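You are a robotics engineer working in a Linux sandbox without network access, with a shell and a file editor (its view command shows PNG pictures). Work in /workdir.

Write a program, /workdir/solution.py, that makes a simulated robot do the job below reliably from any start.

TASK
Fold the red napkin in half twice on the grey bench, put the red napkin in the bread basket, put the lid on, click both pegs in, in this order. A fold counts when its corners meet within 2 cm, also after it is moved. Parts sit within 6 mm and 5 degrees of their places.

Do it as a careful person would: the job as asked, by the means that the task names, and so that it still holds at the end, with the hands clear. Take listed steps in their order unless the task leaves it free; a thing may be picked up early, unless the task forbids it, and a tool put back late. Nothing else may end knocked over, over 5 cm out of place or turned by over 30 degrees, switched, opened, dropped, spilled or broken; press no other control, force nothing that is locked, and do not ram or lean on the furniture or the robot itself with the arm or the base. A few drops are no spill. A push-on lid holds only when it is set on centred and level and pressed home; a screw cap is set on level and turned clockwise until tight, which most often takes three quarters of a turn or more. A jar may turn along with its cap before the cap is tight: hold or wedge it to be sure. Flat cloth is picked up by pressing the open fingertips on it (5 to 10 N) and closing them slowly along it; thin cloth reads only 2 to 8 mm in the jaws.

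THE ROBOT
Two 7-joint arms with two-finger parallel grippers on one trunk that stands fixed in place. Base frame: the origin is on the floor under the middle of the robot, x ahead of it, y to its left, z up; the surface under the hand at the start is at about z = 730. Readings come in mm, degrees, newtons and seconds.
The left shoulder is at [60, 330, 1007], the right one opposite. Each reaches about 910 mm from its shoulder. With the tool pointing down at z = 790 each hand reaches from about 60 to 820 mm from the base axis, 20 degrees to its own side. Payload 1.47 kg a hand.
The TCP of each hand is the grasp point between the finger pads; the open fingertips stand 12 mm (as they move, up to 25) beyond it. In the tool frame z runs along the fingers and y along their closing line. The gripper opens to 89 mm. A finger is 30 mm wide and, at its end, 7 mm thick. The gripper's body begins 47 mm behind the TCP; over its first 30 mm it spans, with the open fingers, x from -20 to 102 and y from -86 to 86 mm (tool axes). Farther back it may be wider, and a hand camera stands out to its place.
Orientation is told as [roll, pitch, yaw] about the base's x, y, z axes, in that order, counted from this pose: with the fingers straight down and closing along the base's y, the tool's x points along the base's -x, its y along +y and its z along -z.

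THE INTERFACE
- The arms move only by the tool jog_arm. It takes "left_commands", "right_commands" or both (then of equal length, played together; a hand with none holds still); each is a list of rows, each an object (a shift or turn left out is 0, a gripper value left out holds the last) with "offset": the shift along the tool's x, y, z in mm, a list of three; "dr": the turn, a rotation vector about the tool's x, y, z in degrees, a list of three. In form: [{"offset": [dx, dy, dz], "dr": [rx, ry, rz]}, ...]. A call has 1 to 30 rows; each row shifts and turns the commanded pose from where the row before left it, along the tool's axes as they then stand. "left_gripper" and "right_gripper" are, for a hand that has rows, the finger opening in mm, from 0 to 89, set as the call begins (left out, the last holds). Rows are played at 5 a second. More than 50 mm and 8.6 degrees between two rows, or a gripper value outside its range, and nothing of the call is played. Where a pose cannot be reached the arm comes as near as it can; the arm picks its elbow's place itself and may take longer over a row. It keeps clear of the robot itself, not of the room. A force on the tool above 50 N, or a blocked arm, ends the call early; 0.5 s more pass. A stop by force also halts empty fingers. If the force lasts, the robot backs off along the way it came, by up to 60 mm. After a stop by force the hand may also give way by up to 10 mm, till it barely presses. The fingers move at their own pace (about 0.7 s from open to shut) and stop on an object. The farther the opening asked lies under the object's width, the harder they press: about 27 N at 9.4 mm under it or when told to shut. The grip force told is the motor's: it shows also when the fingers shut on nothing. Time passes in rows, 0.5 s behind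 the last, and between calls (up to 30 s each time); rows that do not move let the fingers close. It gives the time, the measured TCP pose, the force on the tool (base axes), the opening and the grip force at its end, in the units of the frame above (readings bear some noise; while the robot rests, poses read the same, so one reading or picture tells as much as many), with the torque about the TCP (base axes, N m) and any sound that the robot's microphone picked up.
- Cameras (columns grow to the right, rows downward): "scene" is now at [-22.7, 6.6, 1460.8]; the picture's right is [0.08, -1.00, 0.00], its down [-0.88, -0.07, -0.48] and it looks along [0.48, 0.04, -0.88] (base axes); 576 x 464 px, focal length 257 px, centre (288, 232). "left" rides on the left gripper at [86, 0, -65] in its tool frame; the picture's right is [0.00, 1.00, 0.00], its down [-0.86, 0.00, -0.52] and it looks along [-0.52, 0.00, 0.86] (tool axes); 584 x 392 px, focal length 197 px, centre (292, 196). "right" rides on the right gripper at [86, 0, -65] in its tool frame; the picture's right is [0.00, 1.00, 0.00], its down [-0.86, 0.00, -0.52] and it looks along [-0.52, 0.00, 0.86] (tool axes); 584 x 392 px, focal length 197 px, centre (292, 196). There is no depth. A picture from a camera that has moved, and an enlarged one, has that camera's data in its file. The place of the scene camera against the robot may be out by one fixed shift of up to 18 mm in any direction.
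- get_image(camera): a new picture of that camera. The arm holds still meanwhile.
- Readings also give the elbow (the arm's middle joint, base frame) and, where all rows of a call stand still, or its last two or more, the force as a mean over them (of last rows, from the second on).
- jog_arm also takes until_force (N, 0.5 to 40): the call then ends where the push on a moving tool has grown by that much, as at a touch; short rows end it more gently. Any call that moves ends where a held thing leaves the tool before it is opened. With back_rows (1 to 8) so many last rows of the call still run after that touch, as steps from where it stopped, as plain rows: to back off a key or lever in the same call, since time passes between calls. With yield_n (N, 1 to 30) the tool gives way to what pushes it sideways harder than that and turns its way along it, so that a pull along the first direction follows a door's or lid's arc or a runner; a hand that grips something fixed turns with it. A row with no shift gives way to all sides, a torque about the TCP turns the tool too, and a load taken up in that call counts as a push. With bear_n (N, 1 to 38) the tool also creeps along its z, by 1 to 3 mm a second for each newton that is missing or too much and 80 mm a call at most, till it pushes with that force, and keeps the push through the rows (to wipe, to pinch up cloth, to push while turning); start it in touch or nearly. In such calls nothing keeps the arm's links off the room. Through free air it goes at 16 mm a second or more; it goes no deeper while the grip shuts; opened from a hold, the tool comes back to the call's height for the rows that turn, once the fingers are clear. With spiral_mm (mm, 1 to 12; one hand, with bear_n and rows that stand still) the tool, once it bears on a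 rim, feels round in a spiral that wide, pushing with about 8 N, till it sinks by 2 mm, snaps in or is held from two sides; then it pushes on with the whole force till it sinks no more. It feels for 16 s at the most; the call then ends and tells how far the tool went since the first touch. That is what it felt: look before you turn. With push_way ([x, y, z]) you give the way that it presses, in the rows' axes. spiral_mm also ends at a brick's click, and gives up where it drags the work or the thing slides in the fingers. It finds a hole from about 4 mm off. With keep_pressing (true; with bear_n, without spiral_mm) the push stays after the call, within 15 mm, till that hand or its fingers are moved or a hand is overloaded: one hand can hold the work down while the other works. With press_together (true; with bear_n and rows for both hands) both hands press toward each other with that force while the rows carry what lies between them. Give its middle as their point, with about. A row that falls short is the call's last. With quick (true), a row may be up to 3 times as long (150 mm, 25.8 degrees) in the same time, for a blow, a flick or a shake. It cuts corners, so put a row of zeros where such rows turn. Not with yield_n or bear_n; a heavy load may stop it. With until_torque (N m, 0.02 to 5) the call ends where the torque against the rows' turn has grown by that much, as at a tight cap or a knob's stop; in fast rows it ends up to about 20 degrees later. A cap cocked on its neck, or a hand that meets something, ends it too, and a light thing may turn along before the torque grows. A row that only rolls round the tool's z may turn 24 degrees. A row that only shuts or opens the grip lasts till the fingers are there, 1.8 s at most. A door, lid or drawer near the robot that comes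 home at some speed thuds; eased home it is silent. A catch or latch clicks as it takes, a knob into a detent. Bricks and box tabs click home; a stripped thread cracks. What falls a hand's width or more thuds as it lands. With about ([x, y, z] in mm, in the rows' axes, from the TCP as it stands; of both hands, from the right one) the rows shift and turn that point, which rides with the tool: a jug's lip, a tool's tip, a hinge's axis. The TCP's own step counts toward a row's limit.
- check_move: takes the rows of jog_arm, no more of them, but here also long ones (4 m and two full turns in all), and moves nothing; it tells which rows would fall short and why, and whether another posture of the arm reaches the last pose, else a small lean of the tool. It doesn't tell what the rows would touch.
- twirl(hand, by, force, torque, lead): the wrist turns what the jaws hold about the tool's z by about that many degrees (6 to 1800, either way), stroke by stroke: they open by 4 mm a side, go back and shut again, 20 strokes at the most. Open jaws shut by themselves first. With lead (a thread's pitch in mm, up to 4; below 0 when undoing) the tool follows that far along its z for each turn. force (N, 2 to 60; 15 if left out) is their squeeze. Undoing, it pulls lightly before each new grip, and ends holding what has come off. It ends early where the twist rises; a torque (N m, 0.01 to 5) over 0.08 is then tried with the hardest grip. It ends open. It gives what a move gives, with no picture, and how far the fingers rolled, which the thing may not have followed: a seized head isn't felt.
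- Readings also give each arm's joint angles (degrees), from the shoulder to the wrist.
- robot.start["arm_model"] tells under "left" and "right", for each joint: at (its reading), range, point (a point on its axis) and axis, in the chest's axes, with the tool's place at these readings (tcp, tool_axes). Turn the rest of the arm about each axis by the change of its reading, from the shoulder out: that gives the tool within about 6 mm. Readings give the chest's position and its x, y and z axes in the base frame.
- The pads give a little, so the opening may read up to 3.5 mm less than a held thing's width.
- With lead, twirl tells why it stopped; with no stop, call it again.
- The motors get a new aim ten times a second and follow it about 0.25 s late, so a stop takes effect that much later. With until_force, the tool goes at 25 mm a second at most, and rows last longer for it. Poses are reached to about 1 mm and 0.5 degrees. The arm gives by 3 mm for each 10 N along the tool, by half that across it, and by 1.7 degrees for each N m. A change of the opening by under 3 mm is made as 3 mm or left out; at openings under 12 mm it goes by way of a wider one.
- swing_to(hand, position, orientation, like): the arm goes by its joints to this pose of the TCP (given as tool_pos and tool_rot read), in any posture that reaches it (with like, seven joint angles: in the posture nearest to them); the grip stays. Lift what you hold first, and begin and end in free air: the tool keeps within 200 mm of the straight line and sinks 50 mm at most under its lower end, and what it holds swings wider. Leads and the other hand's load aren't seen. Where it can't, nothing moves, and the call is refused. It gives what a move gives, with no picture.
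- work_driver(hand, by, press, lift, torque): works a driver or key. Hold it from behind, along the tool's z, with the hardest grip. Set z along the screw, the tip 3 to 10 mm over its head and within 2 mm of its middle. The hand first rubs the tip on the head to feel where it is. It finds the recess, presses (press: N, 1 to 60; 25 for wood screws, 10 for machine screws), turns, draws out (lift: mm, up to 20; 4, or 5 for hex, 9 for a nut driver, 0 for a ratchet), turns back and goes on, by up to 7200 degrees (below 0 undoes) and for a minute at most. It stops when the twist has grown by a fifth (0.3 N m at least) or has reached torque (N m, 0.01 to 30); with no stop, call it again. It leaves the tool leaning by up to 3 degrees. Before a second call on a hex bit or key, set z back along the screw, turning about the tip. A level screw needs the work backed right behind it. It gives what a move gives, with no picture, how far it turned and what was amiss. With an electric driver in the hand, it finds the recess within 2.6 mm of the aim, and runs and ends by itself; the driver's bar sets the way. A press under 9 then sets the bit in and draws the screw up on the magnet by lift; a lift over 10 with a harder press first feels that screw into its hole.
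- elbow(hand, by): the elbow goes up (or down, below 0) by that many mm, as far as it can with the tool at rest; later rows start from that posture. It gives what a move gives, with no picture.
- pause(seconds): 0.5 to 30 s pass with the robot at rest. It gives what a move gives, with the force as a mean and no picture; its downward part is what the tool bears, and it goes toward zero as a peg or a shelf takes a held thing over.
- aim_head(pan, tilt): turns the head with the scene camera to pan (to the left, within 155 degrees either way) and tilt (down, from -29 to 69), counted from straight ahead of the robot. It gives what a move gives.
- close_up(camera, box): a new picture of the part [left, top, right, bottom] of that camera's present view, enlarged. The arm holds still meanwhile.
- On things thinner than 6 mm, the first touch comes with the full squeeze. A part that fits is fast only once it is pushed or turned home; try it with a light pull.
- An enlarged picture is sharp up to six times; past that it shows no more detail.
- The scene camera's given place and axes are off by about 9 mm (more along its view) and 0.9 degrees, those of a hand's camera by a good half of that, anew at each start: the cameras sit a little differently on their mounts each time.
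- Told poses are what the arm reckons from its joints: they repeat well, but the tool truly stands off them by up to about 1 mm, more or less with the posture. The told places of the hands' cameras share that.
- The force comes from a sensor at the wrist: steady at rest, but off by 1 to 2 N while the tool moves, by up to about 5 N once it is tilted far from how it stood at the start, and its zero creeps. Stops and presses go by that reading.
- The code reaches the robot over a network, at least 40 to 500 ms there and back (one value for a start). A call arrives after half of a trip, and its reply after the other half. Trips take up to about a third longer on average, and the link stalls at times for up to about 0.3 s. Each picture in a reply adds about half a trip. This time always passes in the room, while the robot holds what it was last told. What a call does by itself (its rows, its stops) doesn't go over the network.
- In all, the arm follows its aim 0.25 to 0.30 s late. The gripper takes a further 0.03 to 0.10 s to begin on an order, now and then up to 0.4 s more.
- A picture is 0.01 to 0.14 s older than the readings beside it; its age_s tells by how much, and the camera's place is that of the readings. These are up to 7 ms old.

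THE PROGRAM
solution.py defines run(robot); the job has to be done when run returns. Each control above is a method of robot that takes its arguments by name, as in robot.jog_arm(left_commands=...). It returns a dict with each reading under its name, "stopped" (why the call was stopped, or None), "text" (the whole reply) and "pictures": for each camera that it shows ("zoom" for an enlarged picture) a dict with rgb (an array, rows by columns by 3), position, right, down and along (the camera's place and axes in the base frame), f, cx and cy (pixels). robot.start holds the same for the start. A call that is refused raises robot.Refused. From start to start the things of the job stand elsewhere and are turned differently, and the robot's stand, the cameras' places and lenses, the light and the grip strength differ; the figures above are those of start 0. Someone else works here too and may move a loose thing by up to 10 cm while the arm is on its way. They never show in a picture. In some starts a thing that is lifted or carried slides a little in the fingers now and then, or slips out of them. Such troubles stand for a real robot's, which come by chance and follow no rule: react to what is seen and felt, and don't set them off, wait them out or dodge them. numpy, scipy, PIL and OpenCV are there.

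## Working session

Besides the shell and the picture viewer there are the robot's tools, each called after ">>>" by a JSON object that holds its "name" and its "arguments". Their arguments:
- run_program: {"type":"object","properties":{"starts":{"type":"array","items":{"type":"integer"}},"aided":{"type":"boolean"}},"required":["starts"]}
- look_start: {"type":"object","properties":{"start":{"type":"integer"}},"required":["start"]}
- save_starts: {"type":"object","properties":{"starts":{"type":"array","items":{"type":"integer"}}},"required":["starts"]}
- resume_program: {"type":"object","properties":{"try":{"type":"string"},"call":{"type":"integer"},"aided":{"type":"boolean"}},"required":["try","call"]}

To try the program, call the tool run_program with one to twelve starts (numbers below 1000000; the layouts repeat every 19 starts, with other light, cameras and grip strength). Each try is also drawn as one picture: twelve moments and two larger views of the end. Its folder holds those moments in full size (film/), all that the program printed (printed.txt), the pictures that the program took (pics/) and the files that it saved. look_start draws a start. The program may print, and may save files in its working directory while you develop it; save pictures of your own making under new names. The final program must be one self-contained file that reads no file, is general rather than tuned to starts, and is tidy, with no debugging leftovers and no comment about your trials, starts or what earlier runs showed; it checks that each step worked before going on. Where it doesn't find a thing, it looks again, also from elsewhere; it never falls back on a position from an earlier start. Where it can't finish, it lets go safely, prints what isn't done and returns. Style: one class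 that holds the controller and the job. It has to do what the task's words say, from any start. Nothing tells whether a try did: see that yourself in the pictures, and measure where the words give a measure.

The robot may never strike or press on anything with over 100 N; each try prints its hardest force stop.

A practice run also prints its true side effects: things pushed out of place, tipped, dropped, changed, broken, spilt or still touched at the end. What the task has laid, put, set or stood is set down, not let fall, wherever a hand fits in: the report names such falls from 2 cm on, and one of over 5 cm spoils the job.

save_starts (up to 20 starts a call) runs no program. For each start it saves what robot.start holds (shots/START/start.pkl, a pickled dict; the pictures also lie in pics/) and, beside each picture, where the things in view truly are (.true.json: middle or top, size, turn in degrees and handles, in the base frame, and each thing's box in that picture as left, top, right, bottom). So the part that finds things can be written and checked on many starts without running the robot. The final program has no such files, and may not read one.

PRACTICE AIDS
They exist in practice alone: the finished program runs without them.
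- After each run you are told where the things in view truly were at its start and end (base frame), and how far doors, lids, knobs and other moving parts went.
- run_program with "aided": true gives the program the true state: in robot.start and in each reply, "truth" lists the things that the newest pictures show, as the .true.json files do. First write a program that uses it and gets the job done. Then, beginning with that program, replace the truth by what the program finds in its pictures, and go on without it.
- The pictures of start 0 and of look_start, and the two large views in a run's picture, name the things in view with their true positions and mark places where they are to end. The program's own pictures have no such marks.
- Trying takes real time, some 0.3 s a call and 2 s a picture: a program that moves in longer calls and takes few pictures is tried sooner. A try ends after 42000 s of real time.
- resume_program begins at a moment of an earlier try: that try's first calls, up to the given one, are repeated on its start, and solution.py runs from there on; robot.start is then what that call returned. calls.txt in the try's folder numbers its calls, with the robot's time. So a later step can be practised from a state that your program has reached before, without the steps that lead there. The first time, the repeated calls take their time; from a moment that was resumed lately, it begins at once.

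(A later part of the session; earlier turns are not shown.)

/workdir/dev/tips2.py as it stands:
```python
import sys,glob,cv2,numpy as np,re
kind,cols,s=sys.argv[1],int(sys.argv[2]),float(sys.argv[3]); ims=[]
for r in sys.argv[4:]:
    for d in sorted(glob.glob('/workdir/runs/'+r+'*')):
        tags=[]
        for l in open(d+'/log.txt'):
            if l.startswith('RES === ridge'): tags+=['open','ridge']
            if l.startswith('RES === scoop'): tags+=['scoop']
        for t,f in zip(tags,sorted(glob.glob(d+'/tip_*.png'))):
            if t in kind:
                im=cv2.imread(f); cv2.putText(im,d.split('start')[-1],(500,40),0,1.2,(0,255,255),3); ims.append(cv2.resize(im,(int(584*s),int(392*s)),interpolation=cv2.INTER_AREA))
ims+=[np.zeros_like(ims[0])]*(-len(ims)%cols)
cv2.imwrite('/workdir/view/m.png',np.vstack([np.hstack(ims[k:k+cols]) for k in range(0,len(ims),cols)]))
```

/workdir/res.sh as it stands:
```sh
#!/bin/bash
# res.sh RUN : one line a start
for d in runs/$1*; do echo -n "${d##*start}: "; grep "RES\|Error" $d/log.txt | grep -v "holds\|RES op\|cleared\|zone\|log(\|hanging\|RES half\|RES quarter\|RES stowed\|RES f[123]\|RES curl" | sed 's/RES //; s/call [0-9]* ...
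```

>>> {"name": "run_program", "arguments": {"starts": [39,40,41,42,43,44,45,47,48,49,50,51], "aided": true}}

```text
start 39: the program ran to its end; ended at 343 s after 164 calls; force stops 0; side effects: none; picture: runs/117_start39/film.png
truly, at the start (base frame, mm): red napkin middle [487.0, -15.0, 752.0], its own corners [[581.0, 15.0, 745.0], [512.0, -66.0, 731.0], [494.0, -62.0, 778.0], [433.0, 114.0, 731.0]], 26% lying open; grey bench top [525.0, 40.0, 730.0], turned -90.0 degrees; bread basket top [464.0, -425.0, 734.0], turned -170.0 degrees; bread basket middle [464.0, -425.0, 757.0], turned -170.0 degrees; woven basket lid middle [439.0, 481.0, 757.0], turned -178.0 degrees; red lid peg middle [617.0, 142.0, 740.0], turned 132.0 degrees; red lid peg middle [373.0, 201.0, 740.0], turned 159.0 degrees
truly, at the end (base frame, mm): red napkin middle [407.0, 20.0, 738.0], its own corners [[539.0, 149.0, 731.0], [380.0, -147.0, 730.0], [373.0, -163.0, 735.0], [500.0, 137.0, 731.0]], 37% lying open; grey bench top [525.0, 40.0, 730.0], turned -90.0 degrees; bread basket top [464.0, -425.0, 734.0], turned -170.0 degrees; bread basket middle [464.0, -425.0, 757.0], turned -170.0 degrees; woven basket lid middle [439.0, 481.0, 757.0], turned -178.0 degrees; red lid peg middle [667.0, 251.0, 741.0], turned -91.0 degrees; red lid peg middle [373.0, 259.0, 741.0], turned 91.0 degrees
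Trying again: the ridge in the napkin was missed
ERR

start 40: the program ran to its end; ended at 370 s after 145 calls; force stops 0; side effects: none; picture: runs/117_start40/film.png
truly, at the start (base frame, mm): red napkin middle [526.0, -34.0, 748.0], its own corners [[641.0, 12.0, 734.0], [553.0, -87.0, 731.0], [552.0, -162.0, 749.0], [427.0, 89.0, 731.0]], 32% lying open; bread basket top [602.0, -346.0, 734.0], turned -153.0 degrees; bread basket middle [602.0, -346.0, 757.0], turned -153.0 degrees; woven basket lid middle [458.0, 342.0, 757.0], turned 16.0 degrees; red lid peg middle [607.0, 93.0, 740.0], turned 148.0 degrees; red lid peg middle [692.0, 43.0, 740.0], turned -157.0 degrees
truly, at the end (base frame, mm): red napkin middle [655.0, 50.0, 740.0], its own corners [[605.0, 177.0, 731.0], [724.0, 28.0, 731.0], [612.0, 63.0, 731.0], [624.0, 159.0, 731.0]], 30% lying open; grey bench top [575.0, -10.0, 730.0], turned -90.0 degrees; bread basket top [602.0, -346.0, 734.0], turned -153.0 degrees; bread basket middle [602.0, -346.0, 757.0], turned -153.0 degrees; woven basket lid middle [459.0, 369.0, 757.0], turned 16.0 degrees; red lid peg middle [718.0, 250.0, 741.0], turned 92.0 degrees; red lid peg middle [709.0, 307.0, 741.0], turned -91.0 degrees
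ERR

start 41: the program ran to its end; ended at 769 s after 409 calls; force stops 1, the hardest at 50 N; side effects: none; picture: runs/117_start41/film.png
truly, at the start (base frame, mm): red napkin middle [404.0, 1.0, 751.0], its own corners [[472.0, 85.0, 732.0], [430.0, -34.0, 730.0], [445.0, -37.0, 731.0], [356.0, 54.0, 731.0]], 20% lying open; grey bench top [475.0, -10.0, 730.0], turned -90.0 degrees; bread basket top [458.0, -444.0, 734.0], turned 134.0 degrees; bread basket middle [458.0, -444.0, 757.0], turned 134.0 degrees; woven basket lid middle [377.0, 337.0, 757.0], turned -94.0 degrees; red lid peg middle [705.0, 162.0, 740.0], turned 73.0 degrees; red lid peg middle [691.0, 292.0, 740.0], turned 101.0 degrees
truly, at the end (base frame, mm): red napkin middle [597.0, -54.0, 742.0], its own corners [[571.0, -98.0, 731.0], [663.0, 32.0, 745.0], [679.0, 37.0, 731.0], [612.0, 13.0, 731.0]], 23% lying open; grey bench top [475.0, -10.0, 730.0], turned -90.0 degrees; bread basket top [458.0, -444.0, 734.0], turned 134.0 degrees; bread basket middle [458.0, -444.0, 757.0], turned 134.0 degrees; woven basket lid middle [377.0, 337.0, 757.0], turned -94.0 degrees; red lid peg middle [624.0, 223.0, 741.0], turned -92.0 degrees; red lid peg middle [691.0, 292.0, 740.0], turned 101.0 degrees
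Trying again: not all layers of the napkin were caught
Trying again: not all layers of the napkin were caught
Trying again: not all layers of the napkin were caught
Trying again: not all layers of the napkin were caught
Trying again: not all layers of the napkin were caught
ERR

start 42: the program ran to its end; ended at 438 s after 174 calls; force stops 0; side effects: none; picture: runs/117_start42/film.png
truly, at the start (base frame, mm): red napkin middle [526.0, 38.0, 750.0], its own corners [[620.0, 84.0, 731.0], [551.0, -18.0, 731.0], [546.0, -89.0, 735.0], [436.0, 157.0, 731.0]], 30% lying open; bread basket top [597.0, -228.0, 734.0], turned -92.0 degrees; bread basket middle [597.0, -228.0, 757.0], turned -92.0 degrees; woven basket lid middle [470.0, 399.0, 757.0], turned -95.0 degrees; red lid peg middle [524.0, 177.0, 740.0], turned -141.0 degrees; red lid peg middle [602.0, 145.0, 740.0], turned 126.0 degrees
truly, at the end (base frame, mm): red napkin middle [553.0, 64.0, 731.0], its own corners [[725.0, -110.0, 732.0], [381.0, -102.0, 731.0], [384.0, 233.0, 731.0], [706.0, 216.0, 731.0]], 98% lying open; grey bench top [575.0, 40.0, 730.0], turned -90.0 degrees; bread basket top [597.0, -228.0, 734.0], turned -92.0 degrees; bread basket middle [597.0, -228.0, 757.0], turned -92.0 degrees; woven basket lid middle [471.0, 440.0, 757.0], turned -94.0 degrees; red lid peg middle [720.0, 318.0, 741.0], turned -91.0 degrees; red lid peg middle [666.0, 380.0, 741.0], turned -101.0 degrees
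truly, parts that move: second right window handle turns from 0 (shut) to 90 (open) degrees: 0 at the start, 0 to 0 on the way, 0 at the end
ERR

start 43: the program ran to its end; ended at 335 s after 166 calls; force stops 0; side effects: none; picture: runs/117_start43/film.png
truly, at the start (base frame, mm): red napkin middle [521.0, -2.0, 752.0], its own corners [[640.0, 37.0, 731.0], [553.0, -67.0, 731.0], [514.0, -139.0, 731.0], [433.0, 129.0, 731.0]], 32% lying open; grey bench top [625.0, -10.0, 730.0], turned -90.0 degrees; bread basket top [653.0, -404.0, 734.0], turned -131.0 degrees; bread basket middle [653.0, -404.0, 757.0], turned -131.0 degrees; woven basket lid middle [503.0, 380.0, 757.0], turned -88.0 degrees; red lid peg middle [751.0, 239.0, 740.0], turned -43.0 degrees; red lid peg middle [724.0, 111.0, 740.0], turned -176.0 degrees
truly, at the end (base frame, mm): red napkin middle [572.0, -30.0, 749.0], its own corners [[554.0, 37.0, 731.0], [694.0, -34.0, 731.0], [624.0, -48.0, 731.0], [481.0, 13.0, 731.0]], 28% lying open; grey bench top [625.0, -10.0, 730.0], turned -90.0 degrees; bread basket top [653.0, -404.0, 734.0], turned -131.0 degrees; bread basket middle [653.0, -404.0, 757.0], turned -131.0 degrees; woven basket lid middle [503.0, 380.0, 757.0], turned -88.0 degrees; red lid peg middle [751.0, 239.0, 740.0], turned -43.0 degrees; red lid peg middle [726.0, 327.0, 741.0], turned -91.0 degrees
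Trying again: not all layers of the napkin were caught
ERR

start 44: the program ran to its end; ended at 419 s after 188 calls; force stops 0; side effects: none; picture: runs/117_start44/film.png
truly, at the start (base frame, mm): red napkin middle [458.0, 159.0, 755.0], its own corners [[562.0, 190.0, 732.0], [476.0, 106.0, 730.0], [470.0, 123.0, 753.0], [383.0, 271.0, 731.0]], 27% lying open; grey bench top [475.0, 140.0, 730.0], turned -90.0 degrees; bread basket top [446.0, -278.0, 734.0], turned 143.0 degrees; bread basket middle [446.0, -278.0, 757.0], turned 143.0 degrees; woven basket lid middle [339.0, 449.0, 757.0], turned 6.0 degrees; red lid peg middle [582.0, 475.0, 740.0], turned 138.0 degrees; red lid peg middle [682.0, 176.0, 740.0], turned -163.0 degrees
truly, at the end (base frame, mm): red napkin middle [575.0, 34.0, 737.0], its own corners [[671.0, 232.0, 731.0], [667.0, -96.0, 738.0], [670.0, -110.0, 731.0], [471.0, 72.0, 731.0]], 49% lying open; grey bench top [475.0, 140.0, 730.0], turned -90.0 degrees; bread basket top [446.0, -278.0, 734.0], turned 143.0 degrees; bread basket middle [446.0, -278.0, 757.0], turned 143.0 degrees; woven basket lid middle [339.0, 449.0, 757.0], turned 6.0 degrees; red lid peg middle [582.0, 475.0, 740.0], turned 138.0 degrees; red lid peg middle [624.0, 321.0, 741.0], turned -91.0 degrees
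Trying again: the ridge in the napkin was missed
ERR

start 45: the program ran to its end; ended at 307 s after 145 calls; force stops 1, the hardest at 50 N; side effects: none; picture: runs/117_start45/film.png
truly, at the start (base frame, mm): red napkin middle [433.0, 115.0, 750.0], its own corners [[538.0, 172.0, 735.0], [468.0, 65.0, 731.0], [461.0, 59.0, 758.0], [303.0, 229.0, 731.0]], 31% lying open; bread basket top [569.0, -302.0, 734.0], turned -31.0 degrees; bread basket middle [569.0, -302.0, 757.0], turned -31.0 degrees; woven basket lid middle [417.0, 485.0, 757.0], turned 6.0 degrees; red lid peg middle [606.0, 457.0, 740.0], turned 66.0 degrees; red lid peg middle [790.0, 425.0, 740.0], turned -79.0 degrees
truly, at the end (base frame, mm): red napkin middle [487.0, 46.0, 733.0], its own corners [[639.0, 219.0, 735.0], [657.0, -121.0, 731.0], [336.0, -112.0, 731.0], [331.0, 205.0, 734.0]], 86% lying open; grey bench top [525.0, 140.0, 730.0], turned -90.0 degrees; bread basket top [569.0, -302.0, 734.0], turned -31.0 degrees; bread basket middle [569.0, -302.0, 757.0], turned -31.0 degrees; woven basket lid middle [417.0, 485.0, 757.0], turned 6.0 degrees; red lid peg middle [606.0, 457.0, 740.0], turned 66.0 degrees; red lid peg middle [790.0, 425.0, 740.0], turned -79.0 degrees
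ERR

start 47: the program ran to its end; ended at 498 s after 225 calls; force stops 0; side effects: none; picture: runs/117_start47/film.png
truly, at the start (base frame, mm): red napkin middle [446.0, 128.0, 751.0], its own corners [[553.0, 190.0, 738.0], [494.0, 74.0, 731.0], [505.0, 88.0, 750.0], [309.0, 195.0, 731.0]], 28% lying open; grey bench top [475.0, 140.0, 730.0], turned -90.0 degrees; bread basket top [379.0, -209.0, 734.0], turned -9.0 degrees; bread basket middle [379.0, -209.0, 757.0], turned -9.0 degrees; woven basket lid middle [397.0, 599.0, 757.0], turned -107.0 degrees; red lid peg middle [365.0, 352.0, 740.0], turned 22.0 degrees; red lid peg middle [260.0, 217.0, 740.0], turned 82.0 degrees
truly, at the end (base frame, mm): red napkin middle [599.0, 154.0, 734.0], its own corners [[676.0, 314.0, 737.0], [661.0, -16.0, 731.0], [617.0, 5.0, 732.0], [677.0, 311.0, 731.0]], 47% lying open; grey bench top [475.0, 140.0, 730.0], turned -90.0 degrees; bread basket top [379.0, -209.0, 734.0], turned -9.0 degrees; bread basket middle [379.0, -209.0, 757.0], turned -9.0 degrees; woven basket lid middle [397.0, 599.0, 757.0], turned -107.0 degrees; red lid peg middle [357.0, 397.0, 740.0], turned 93.0 degrees
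Trying again: the peg was missed
Trying again: the ridge in the napkin was missed
Trying again: the ridge in the napkin was missed
ERR

start 48: the program ran to its end; ended at 477 s after 271 calls; force stops 0; side effects: none; picture: runs/117_start48/film.png
truly, at the start (base frame, mm): red napkin middle [500.0, -1.0, 751.0], its own corners [[588.0, 59.0, 731.0], [526.0, -45.0, 731.0], [488.0, -45.0, 767.0], [422.0, 116.0, 731.0]], 28% lying open; grey bench top [525.0, 40.0, 730.0], turned -90.0 degrees; bread basket top [584.0, -372.0, 734.0], turned -115.0 degrees; bread basket middle [584.0, -372.0, 757.0], turned -115.0 degrees; woven basket lid middle [422.0, 401.0, 757.0], turned -99.0 degrees; red lid peg middle [373.0, 209.0, 740.0], turned 10.0 degrees; red lid peg middle [665.0, 147.0, 740.0], turned 152.0 degrees
truly, at the end (base frame, mm): red napkin middle [569.0, -389.0, 738.0], its own corners [[527.0, -281.0, 735.0], [527.0, -289.0, 739.0], [528.0, -280.0, 738.0], [530.0, -284.0, 736.0]], 25% lying open; grey bench top [525.0, 40.0, 730.0], turned -90.0 degrees; bread basket top [584.0, -372.0, 734.0], turned -115.0 degrees; bread basket middle [584.0, -372.0, 757.0], turned -115.0 degrees; woven basket lid middle [422.0, 401.0, 757.0], turned -99.0 degrees; red lid peg middle [666.0, 258.0, 741.0], turned 136.0 degrees; red lid peg middle [667.0, 326.0, 741.0], turned 98.0 degrees; second right window handle middle [879.0, -285.0, 1347.0], turned to 0.0 degrees (shut 0.0, open 90.0)
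truly, parts that move: second right window handle turns from 0 (shut) to 90 (open) degrees: 0 at the start, 0 to 0 on the way, 0 at the end
Trying again: not all layers of the napkin were caught
Trying again: not all layers of the napkin were caught
Trying again: not all layers of the napkin were caught
Trying again: not all layers of the napkin were caught
Trying again: not all layers of the napkin were caught
ERR

start 49: the program ran to its end; ended at 487 s after 215 calls; force stops 0; side effects: none; picture: runs/117_start49/film.png
truly, at the start (base frame, mm): red napkin middle [569.0, 9.0, 754.0], its own corners [[657.0, 98.0, 736.0], [614.0, -18.0, 731.0], [642.0, -4.0, 777.0], [515.0, 84.0, 731.0]], 22% lying open; bread basket top [631.0, -361.0, 734.0], turned 3.0 degrees; bread basket middle [631.0, -361.0, 757.0], turned 3.0 degrees; woven basket lid middle [511.0, 324.0, 757.0], turned -88.0 degrees; red lid peg middle [732.0, 328.0, 740.0], turned 2.0 degrees; red lid peg middle [820.0, 224.0, 740.0], turned 75.0 degrees
truly, at the end (base frame, mm): red napkin middle [607.0, -21.0, 731.0], its own corners [[777.0, 151.0, 731.0], [773.0, -190.0, 747.0], [436.0, -191.0, 731.0], [437.0, 151.0, 731.0]], 100% lying open; grey bench top [625.0, -10.0, 730.0], turned -90.0 degrees; bread basket top [631.0, -361.0, 734.0], turned 3.0 degrees; bread basket middle [631.0, -361.0, 757.0], turned 3.0 degrees; woven basket lid middle [477.0, 362.0, 757.0], turned -93.0 degrees; red lid peg middle [732.0, 328.0, 740.0], turned 2.0 degrees; red lid peg middle [820.0, 224.0, 740.0], turned 75.0 degrees
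truly, parts that move: second right window handle turns from 0 (shut) to 90 (open) degrees: 0 at the start, 0 to 0 on the way, 0 at the end; second left window handle turns from 0 (shut) to 90 (open) degrees: 0 at the start, 0 to 0 on the way, 0 at the end
Trying again: the knob was missed
Trying again: something slipped out of a hand
Trying again: something slipped out of a hand
ERR

start 50: the program ran to its end; ended at 438 s after 169 calls; force stops 1, the hardest at 50 N; side effects: none; picture: runs/117_start50/film.png
truly, at the start (base frame, mm): red napkin middle [487.0, 25.0, 752.0], its own corners [[596.0, 49.0, 731.0], [514.0, -28.0, 731.0], [513.0, -47.0, 752.0], [441.0, 119.0, 731.0]], 25% lying open; grey bench top [525.0, 40.0, 730.0], turned -90.0 degrees; bread basket top [549.0, -293.0, 734.0], turned -135.0 degrees; bread basket middle [549.0, -293.0, 757.0], turned -135.0 degrees; woven basket lid middle [550.0, 480.0, 757.0], turned -76.0 degrees; red lid peg middle [314.0, 85.0, 740.0], turned -36.0 degrees; red lid peg middle [293.0, 251.0, 740.0], turned 140.0 degrees
truly, at the end (base frame, mm): red napkin middle [431.0, 51.0, 731.0], its own corners [[265.0, -118.0, 731.0], [269.0, 213.0, 731.0], [604.0, 224.0, 731.0], [588.0, -110.0, 751.0]], 100% lying open; grey bench top [525.0, 40.0, 730.0], turned -90.0 degrees; bread basket top [549.0, -293.0, 734.0], turned -135.0 degrees; bread basket middle [549.0, -293.0, 757.0], turned -135.0 degrees; woven basket lid middle [550.0, 480.0, 757.0], turned -76.0 degrees; red lid peg middle [405.0, 357.0, 741.0], turned 145.0 degrees; red lid peg middle [306.0, 300.0, 741.0], turned 90.0 degrees
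Trying again: the peg was missed
Trying again: something slipped out of a hand
ERR

start 51: the program ran to its end; ended at 444 s after 194 calls; force stops 0; side effects: none; picture: runs/117_start51/film.png
truly, at the start (base frame, mm): red napkin middle [426.0, 38.0, 750.0], its own corners [[520.0, 85.0, 731.0], [451.0, -18.0, 731.0], [446.0, -89.0, 735.0], [336.0, 157.0, 731.0]], 30% lying open; grey bench top [475.0, 40.0, 730.0], turned -90.0 degrees; bread basket top [407.0, -263.0, 734.0], turned -86.0 degrees; bread basket middle [407.0, -263.0, 757.0], turned -86.0 degrees; woven basket lid middle [395.0, 505.0, 757.0], turned 59.0 degrees; red lid peg middle [395.0, 155.0, 740.0], turned -43.0 degrees; red lid peg middle [582.0, 99.0, 740.0], turned -16.0 degrees
truly, at the end (base frame, mm): red napkin middle [584.0, 53.0, 742.0], its own corners [[693.0, 115.0, 731.0], [562.0, -23.0, 731.0], [593.0, -6.0, 731.0], [673.0, 132.0, 732.0]], 24% lying open; grey bench top [475.0, 40.0, 730.0], turned -90.0 degrees; bread basket top [407.0, -263.0, 734.0], turned -86.0 degrees; bread basket middle [407.0, -263.0, 757.0], turned -86.0 degrees; woven basket lid middle [395.0, 505.0, 757.0], turned 59.0 degrees; red lid peg middle [373.0, 305.0, 741.0], turned 92.0 degrees; red lid peg middle [623.0, 304.0, 741.0], turned 136.0 degrees
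ERR
```

```bash
cd /workdir; ./res.sh 117 | sed 's/!not all layers of the napkin were caught/!NOT/g; s/!the ridge in the napkin was missed/!RIDGE/g'; grep -h "IRON" runs/117*/log.txt
```

```text
39: gap 85.0 scoop 44.0|p0s 0.26|p1 0.66|p1s 0.78|p2 0.88|p2s 0.89|p3 0.99|curl c1 true 5 seen 3|curl c3 true 1 seen 1|half true 7 seen 5|ridge 3.5 2.3|!RIDGE|half true 30 seen 99|TOP|p1 0.48|TOP|
40: gap 128.0 scoop 33.0|p0s 0.32|p1 0.75|p1s 0.86|p2 0.97|p2s 1.0|curl c1 true 2 seen 1|curl c3 true 1 seen 2|half true 7 seen 6|ridge 3.0 3.0|quarter true 24 seen 27|TOP|
41: gap 85.0 scoop 33.0|p0s 0.2|p1 0.39|p2 0.63|p2s 0.86|p3 0.88|p3s 0.94|p4 0.99|p4s 0.99|curl c1 true 10 seen 9|curl c3 true 1 seen -1|IRON c1(-14,10) > c1(0,10)|p4i 0.99|curl c1 true 10 seen 8|curl c3 true 1 seen 0|half true 19 seen 10|IRON c1(-17,11) c2(-7,2) > c1(-1,10) c2(8,1)|half true 19 seen 16|ridge 3.6 2.3|ridge 3.6 2.6|quarter true 21 seen 14|IRON c0(-8,1) c1(-19,13) c2(-1,4) c3(-2,3) > c0(0,|quarter true 15 seen 8|scoop 2.6 err 20|!NOT|quarter true 20 seen 17|IRON c0(-9,1) c1(-14,13) c2(-1,3) c3(-3,2) > c0(0,|quarter true 17 seen 17|scoop 11.2 err 17|!NOT|quarter true 18 seen 17|IRON c0(-10,1) c1(-13,12) c2(-3,3) c3(-4,2) > c0(2|quarter true 16 seen 15|scoop 12.5 err 16|!NOT|quarter true 18 seen 13|IRON c0(-9,1) c1(-13,12) c2(-3,3) c3(-4,3) > c0(2,|quarter true 16 seen 14|scoop 12.5 err 16|!NOT|quarter true 17 seen 14|IRON c0(-9,1) c1(-13,12) c2(-3,3) c3(-5,3) > c0(-4|quarter true 18 seen 18|scoop 2.6 err 21|!NOT|quarter true 21 seen 99|TOP|
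42: gap 128.0 scoop 44.0|p0s 0.3|p1 0.53|p2 0.75|p2s 0.77|p3 0.97|p3s 0.99|p4 0.96|p4s 0.97|p5 0.98|p5s 0.98|p6 0.98|
43: gap 85.0 scoop 44.0|p0s 0.32|p1 0.74|p1s 0.84|p2 0.96|p2s 0.98|curl c3 true 1 seen -1|curl c1 true 1 seen -2|half true 4 seen 4|ridge 3.7 2.8|quarter true 10 seen 8|scoop 12.9 err 10|!NOT|quarter true 10 seen 7|scoop 2.8 err 11|moved 22|moved 14|stowed true 10 seen 99|
44: gap 128.0 scoop 33.0|p0s 0.27|p1 0.35|p2 0.62|p2s 0.62|p3 0.93|p3s 0.98|curl c1 true 14 seen 11|curl c3 true 1 seen 2|IRON c1(-12,14) > c1(10,46)|p3i 0.99|curl c1 true 8 seen 6|curl c3 true 1 seen 2|half true 8 seen 12|IRON c1(-3,9) c2(-2,1) > c1(10,11) c2(11,1)|half true 10 seen 7|ridge 4.1 11.6|ridge 4.1 11.9|!RIDGE|half true 9 seen 99|TOP|
45: gap 85.0 scoop 33.0|p0s 0.31|p1 0.56|p2 0.98|curl c3 true 9 seen 10|curl c1 true 1 seen 0|IRON c3(4,9) > c3(20,3)|p2i 0.99|curl c3 true 3 seen 5|curl c1 true 1 seen 1|half true 9 seen 8|ridge 2.9 3.2|quarter true 67 seen 99|TOP|p1 0.48|TOP|
47: gap 85.0 scoop 44.0|p0s 0.28|!the peg was missed|p0s 0.28|p1 0.75|p1s 0.75|p2 0.97|curl c1 true 1 seen 3|curl c3 true 1 seen 0|half true 18 seen 18|ridge 3.1 10.9|ridge 3.1 2.3|!RIDGE|half true 11 seen 99|TOP|p1 0.89|p1s 0.99|curl c1 true 1 seen 1|curl c3 true 1 seen -1|half true 13 seen 11|ridge 3.1 12.5|ridge 3.1 10.1|!RIDGE|half true 12 seen 99|TOP|
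48: gap 128.0 scoop 33.0|p0s 0.28|p1 0.7|p1s 0.76|p2 0.95|p2s 1.0|curl c1 true 1 seen 2|curl c3 true 1 seen -1|half true 4 seen 7|ridge 3.6 3.6|quarter true 7 seen 5|scoop 12.9 err 8|!NOT|quarter true 8 seen 5|scoop 12.3 err 7|!NOT|quarter true 8 seen 5|scoop 12.3 err 8|!NOT|quarter true 8 seen 6|scoop 12.3 err 8|!NOT|quarter true 8 seen 8|scoop 2.5 err 10|!NOT|quarter true 9 seen 5|scoop 2.8 err 12|moved 15|moved 10|stowed true 9 seen 9|part True min 41|
49: gap 85.0 scoop 33.0|p0s 0.22|!the knob was missed|p0s 0.22|!something slipped out of a hand|p0s 0.22|!something slipped out of a hand|p0s 0.22|p1 0.44|p2 0.66|p2s 0.72|p3 0.91|p3s 0.95|p4 0.97|p4s 0.99|p5 0.97|p5s 0.98|curl c1 true 24 seen 25|curl c3 true 1 seen 1|IRON c1(-22,24) > c1(16,17)|
50: gap 128.0 scoop 44.0|p0s 0.25|!the peg was missed|p0s 0.25|!something slipped out of a hand|p0s 0.25|p1 0.49|p2 0.56|p3 0.97|p3s 0.97|p4 0.99|p4s 0.99|p5 0.93|p5s 1.0|
51: gap 85.0 scoop 44.0|p0s 0.3|p1 0.64|p1s 0.76|p2 0.98|p2s 1.0|curl c3 true 1 seen 1|curl c1 true 16 seen 16|IRON c1(-7,16) > c1(19,13)|p2i 0.98|curl c3 true 1 seen 0|curl c1 true 13 seen 11|half true 5 seen 7|ridge 3.1 12.2|ridge 3.1 3.1|quarter true 51 seen 99|TOP|
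RES === IRON c1(-14,10) > c1(0,10)
RES === IRON c1(-17,11) c2(-7,2) > c1(-1,10) c2(8,1)
RES === IRON c0(-8,1) c1(-19,13) c2(-1,4) c3(-2,3) > c0(0,1) c1(0,13) c2(8,3) c3(6,2)
RES === IRON c0(-9,1) c1(-14,13) c2(-1,3) c3(-3,2) > c0(0,1) c1(0,12) c2(9,3) c3(7,2)
RES === IRON c0(-10,1) c1(-13,12) c2(-3,3) c3(-4,2) > c0(2,1) c1(1,12) c2(8,3) c3(8,2)
RES === IRON c0(-9,1) c1(-13,12) c2(-3,3) c3(-4,3) > c0(2,1) c1(0,12) c2(7,3) c3(7,2)
RES === IRON c0(-9,1) c1(-13,12) c2(-3,3) c3(-5,3) > c0(-4,1) c1(-1,13) c2(1,4) c3(0,3)
RES === IRON c1(-12,14) > c1(10,46)
RES === IRON c1(-3,9) c2(-2,1) > c1(10,11) c2(11,1)
RES === IRON c3(4,9) > c3(20,3)
RES === IRON c1(-22,24) > c1(16,17)
RES === IRON c1(-7,16) > c1(19,13)
```

```bash
cd /workdir; python dev/tips2.py open,ridge 6 .42 117; cp view/m.png view/a.png;  python dev/tips2.py scoop 6 .42 117; cp view/m.png view/b.png
```

```text
(no output)
```

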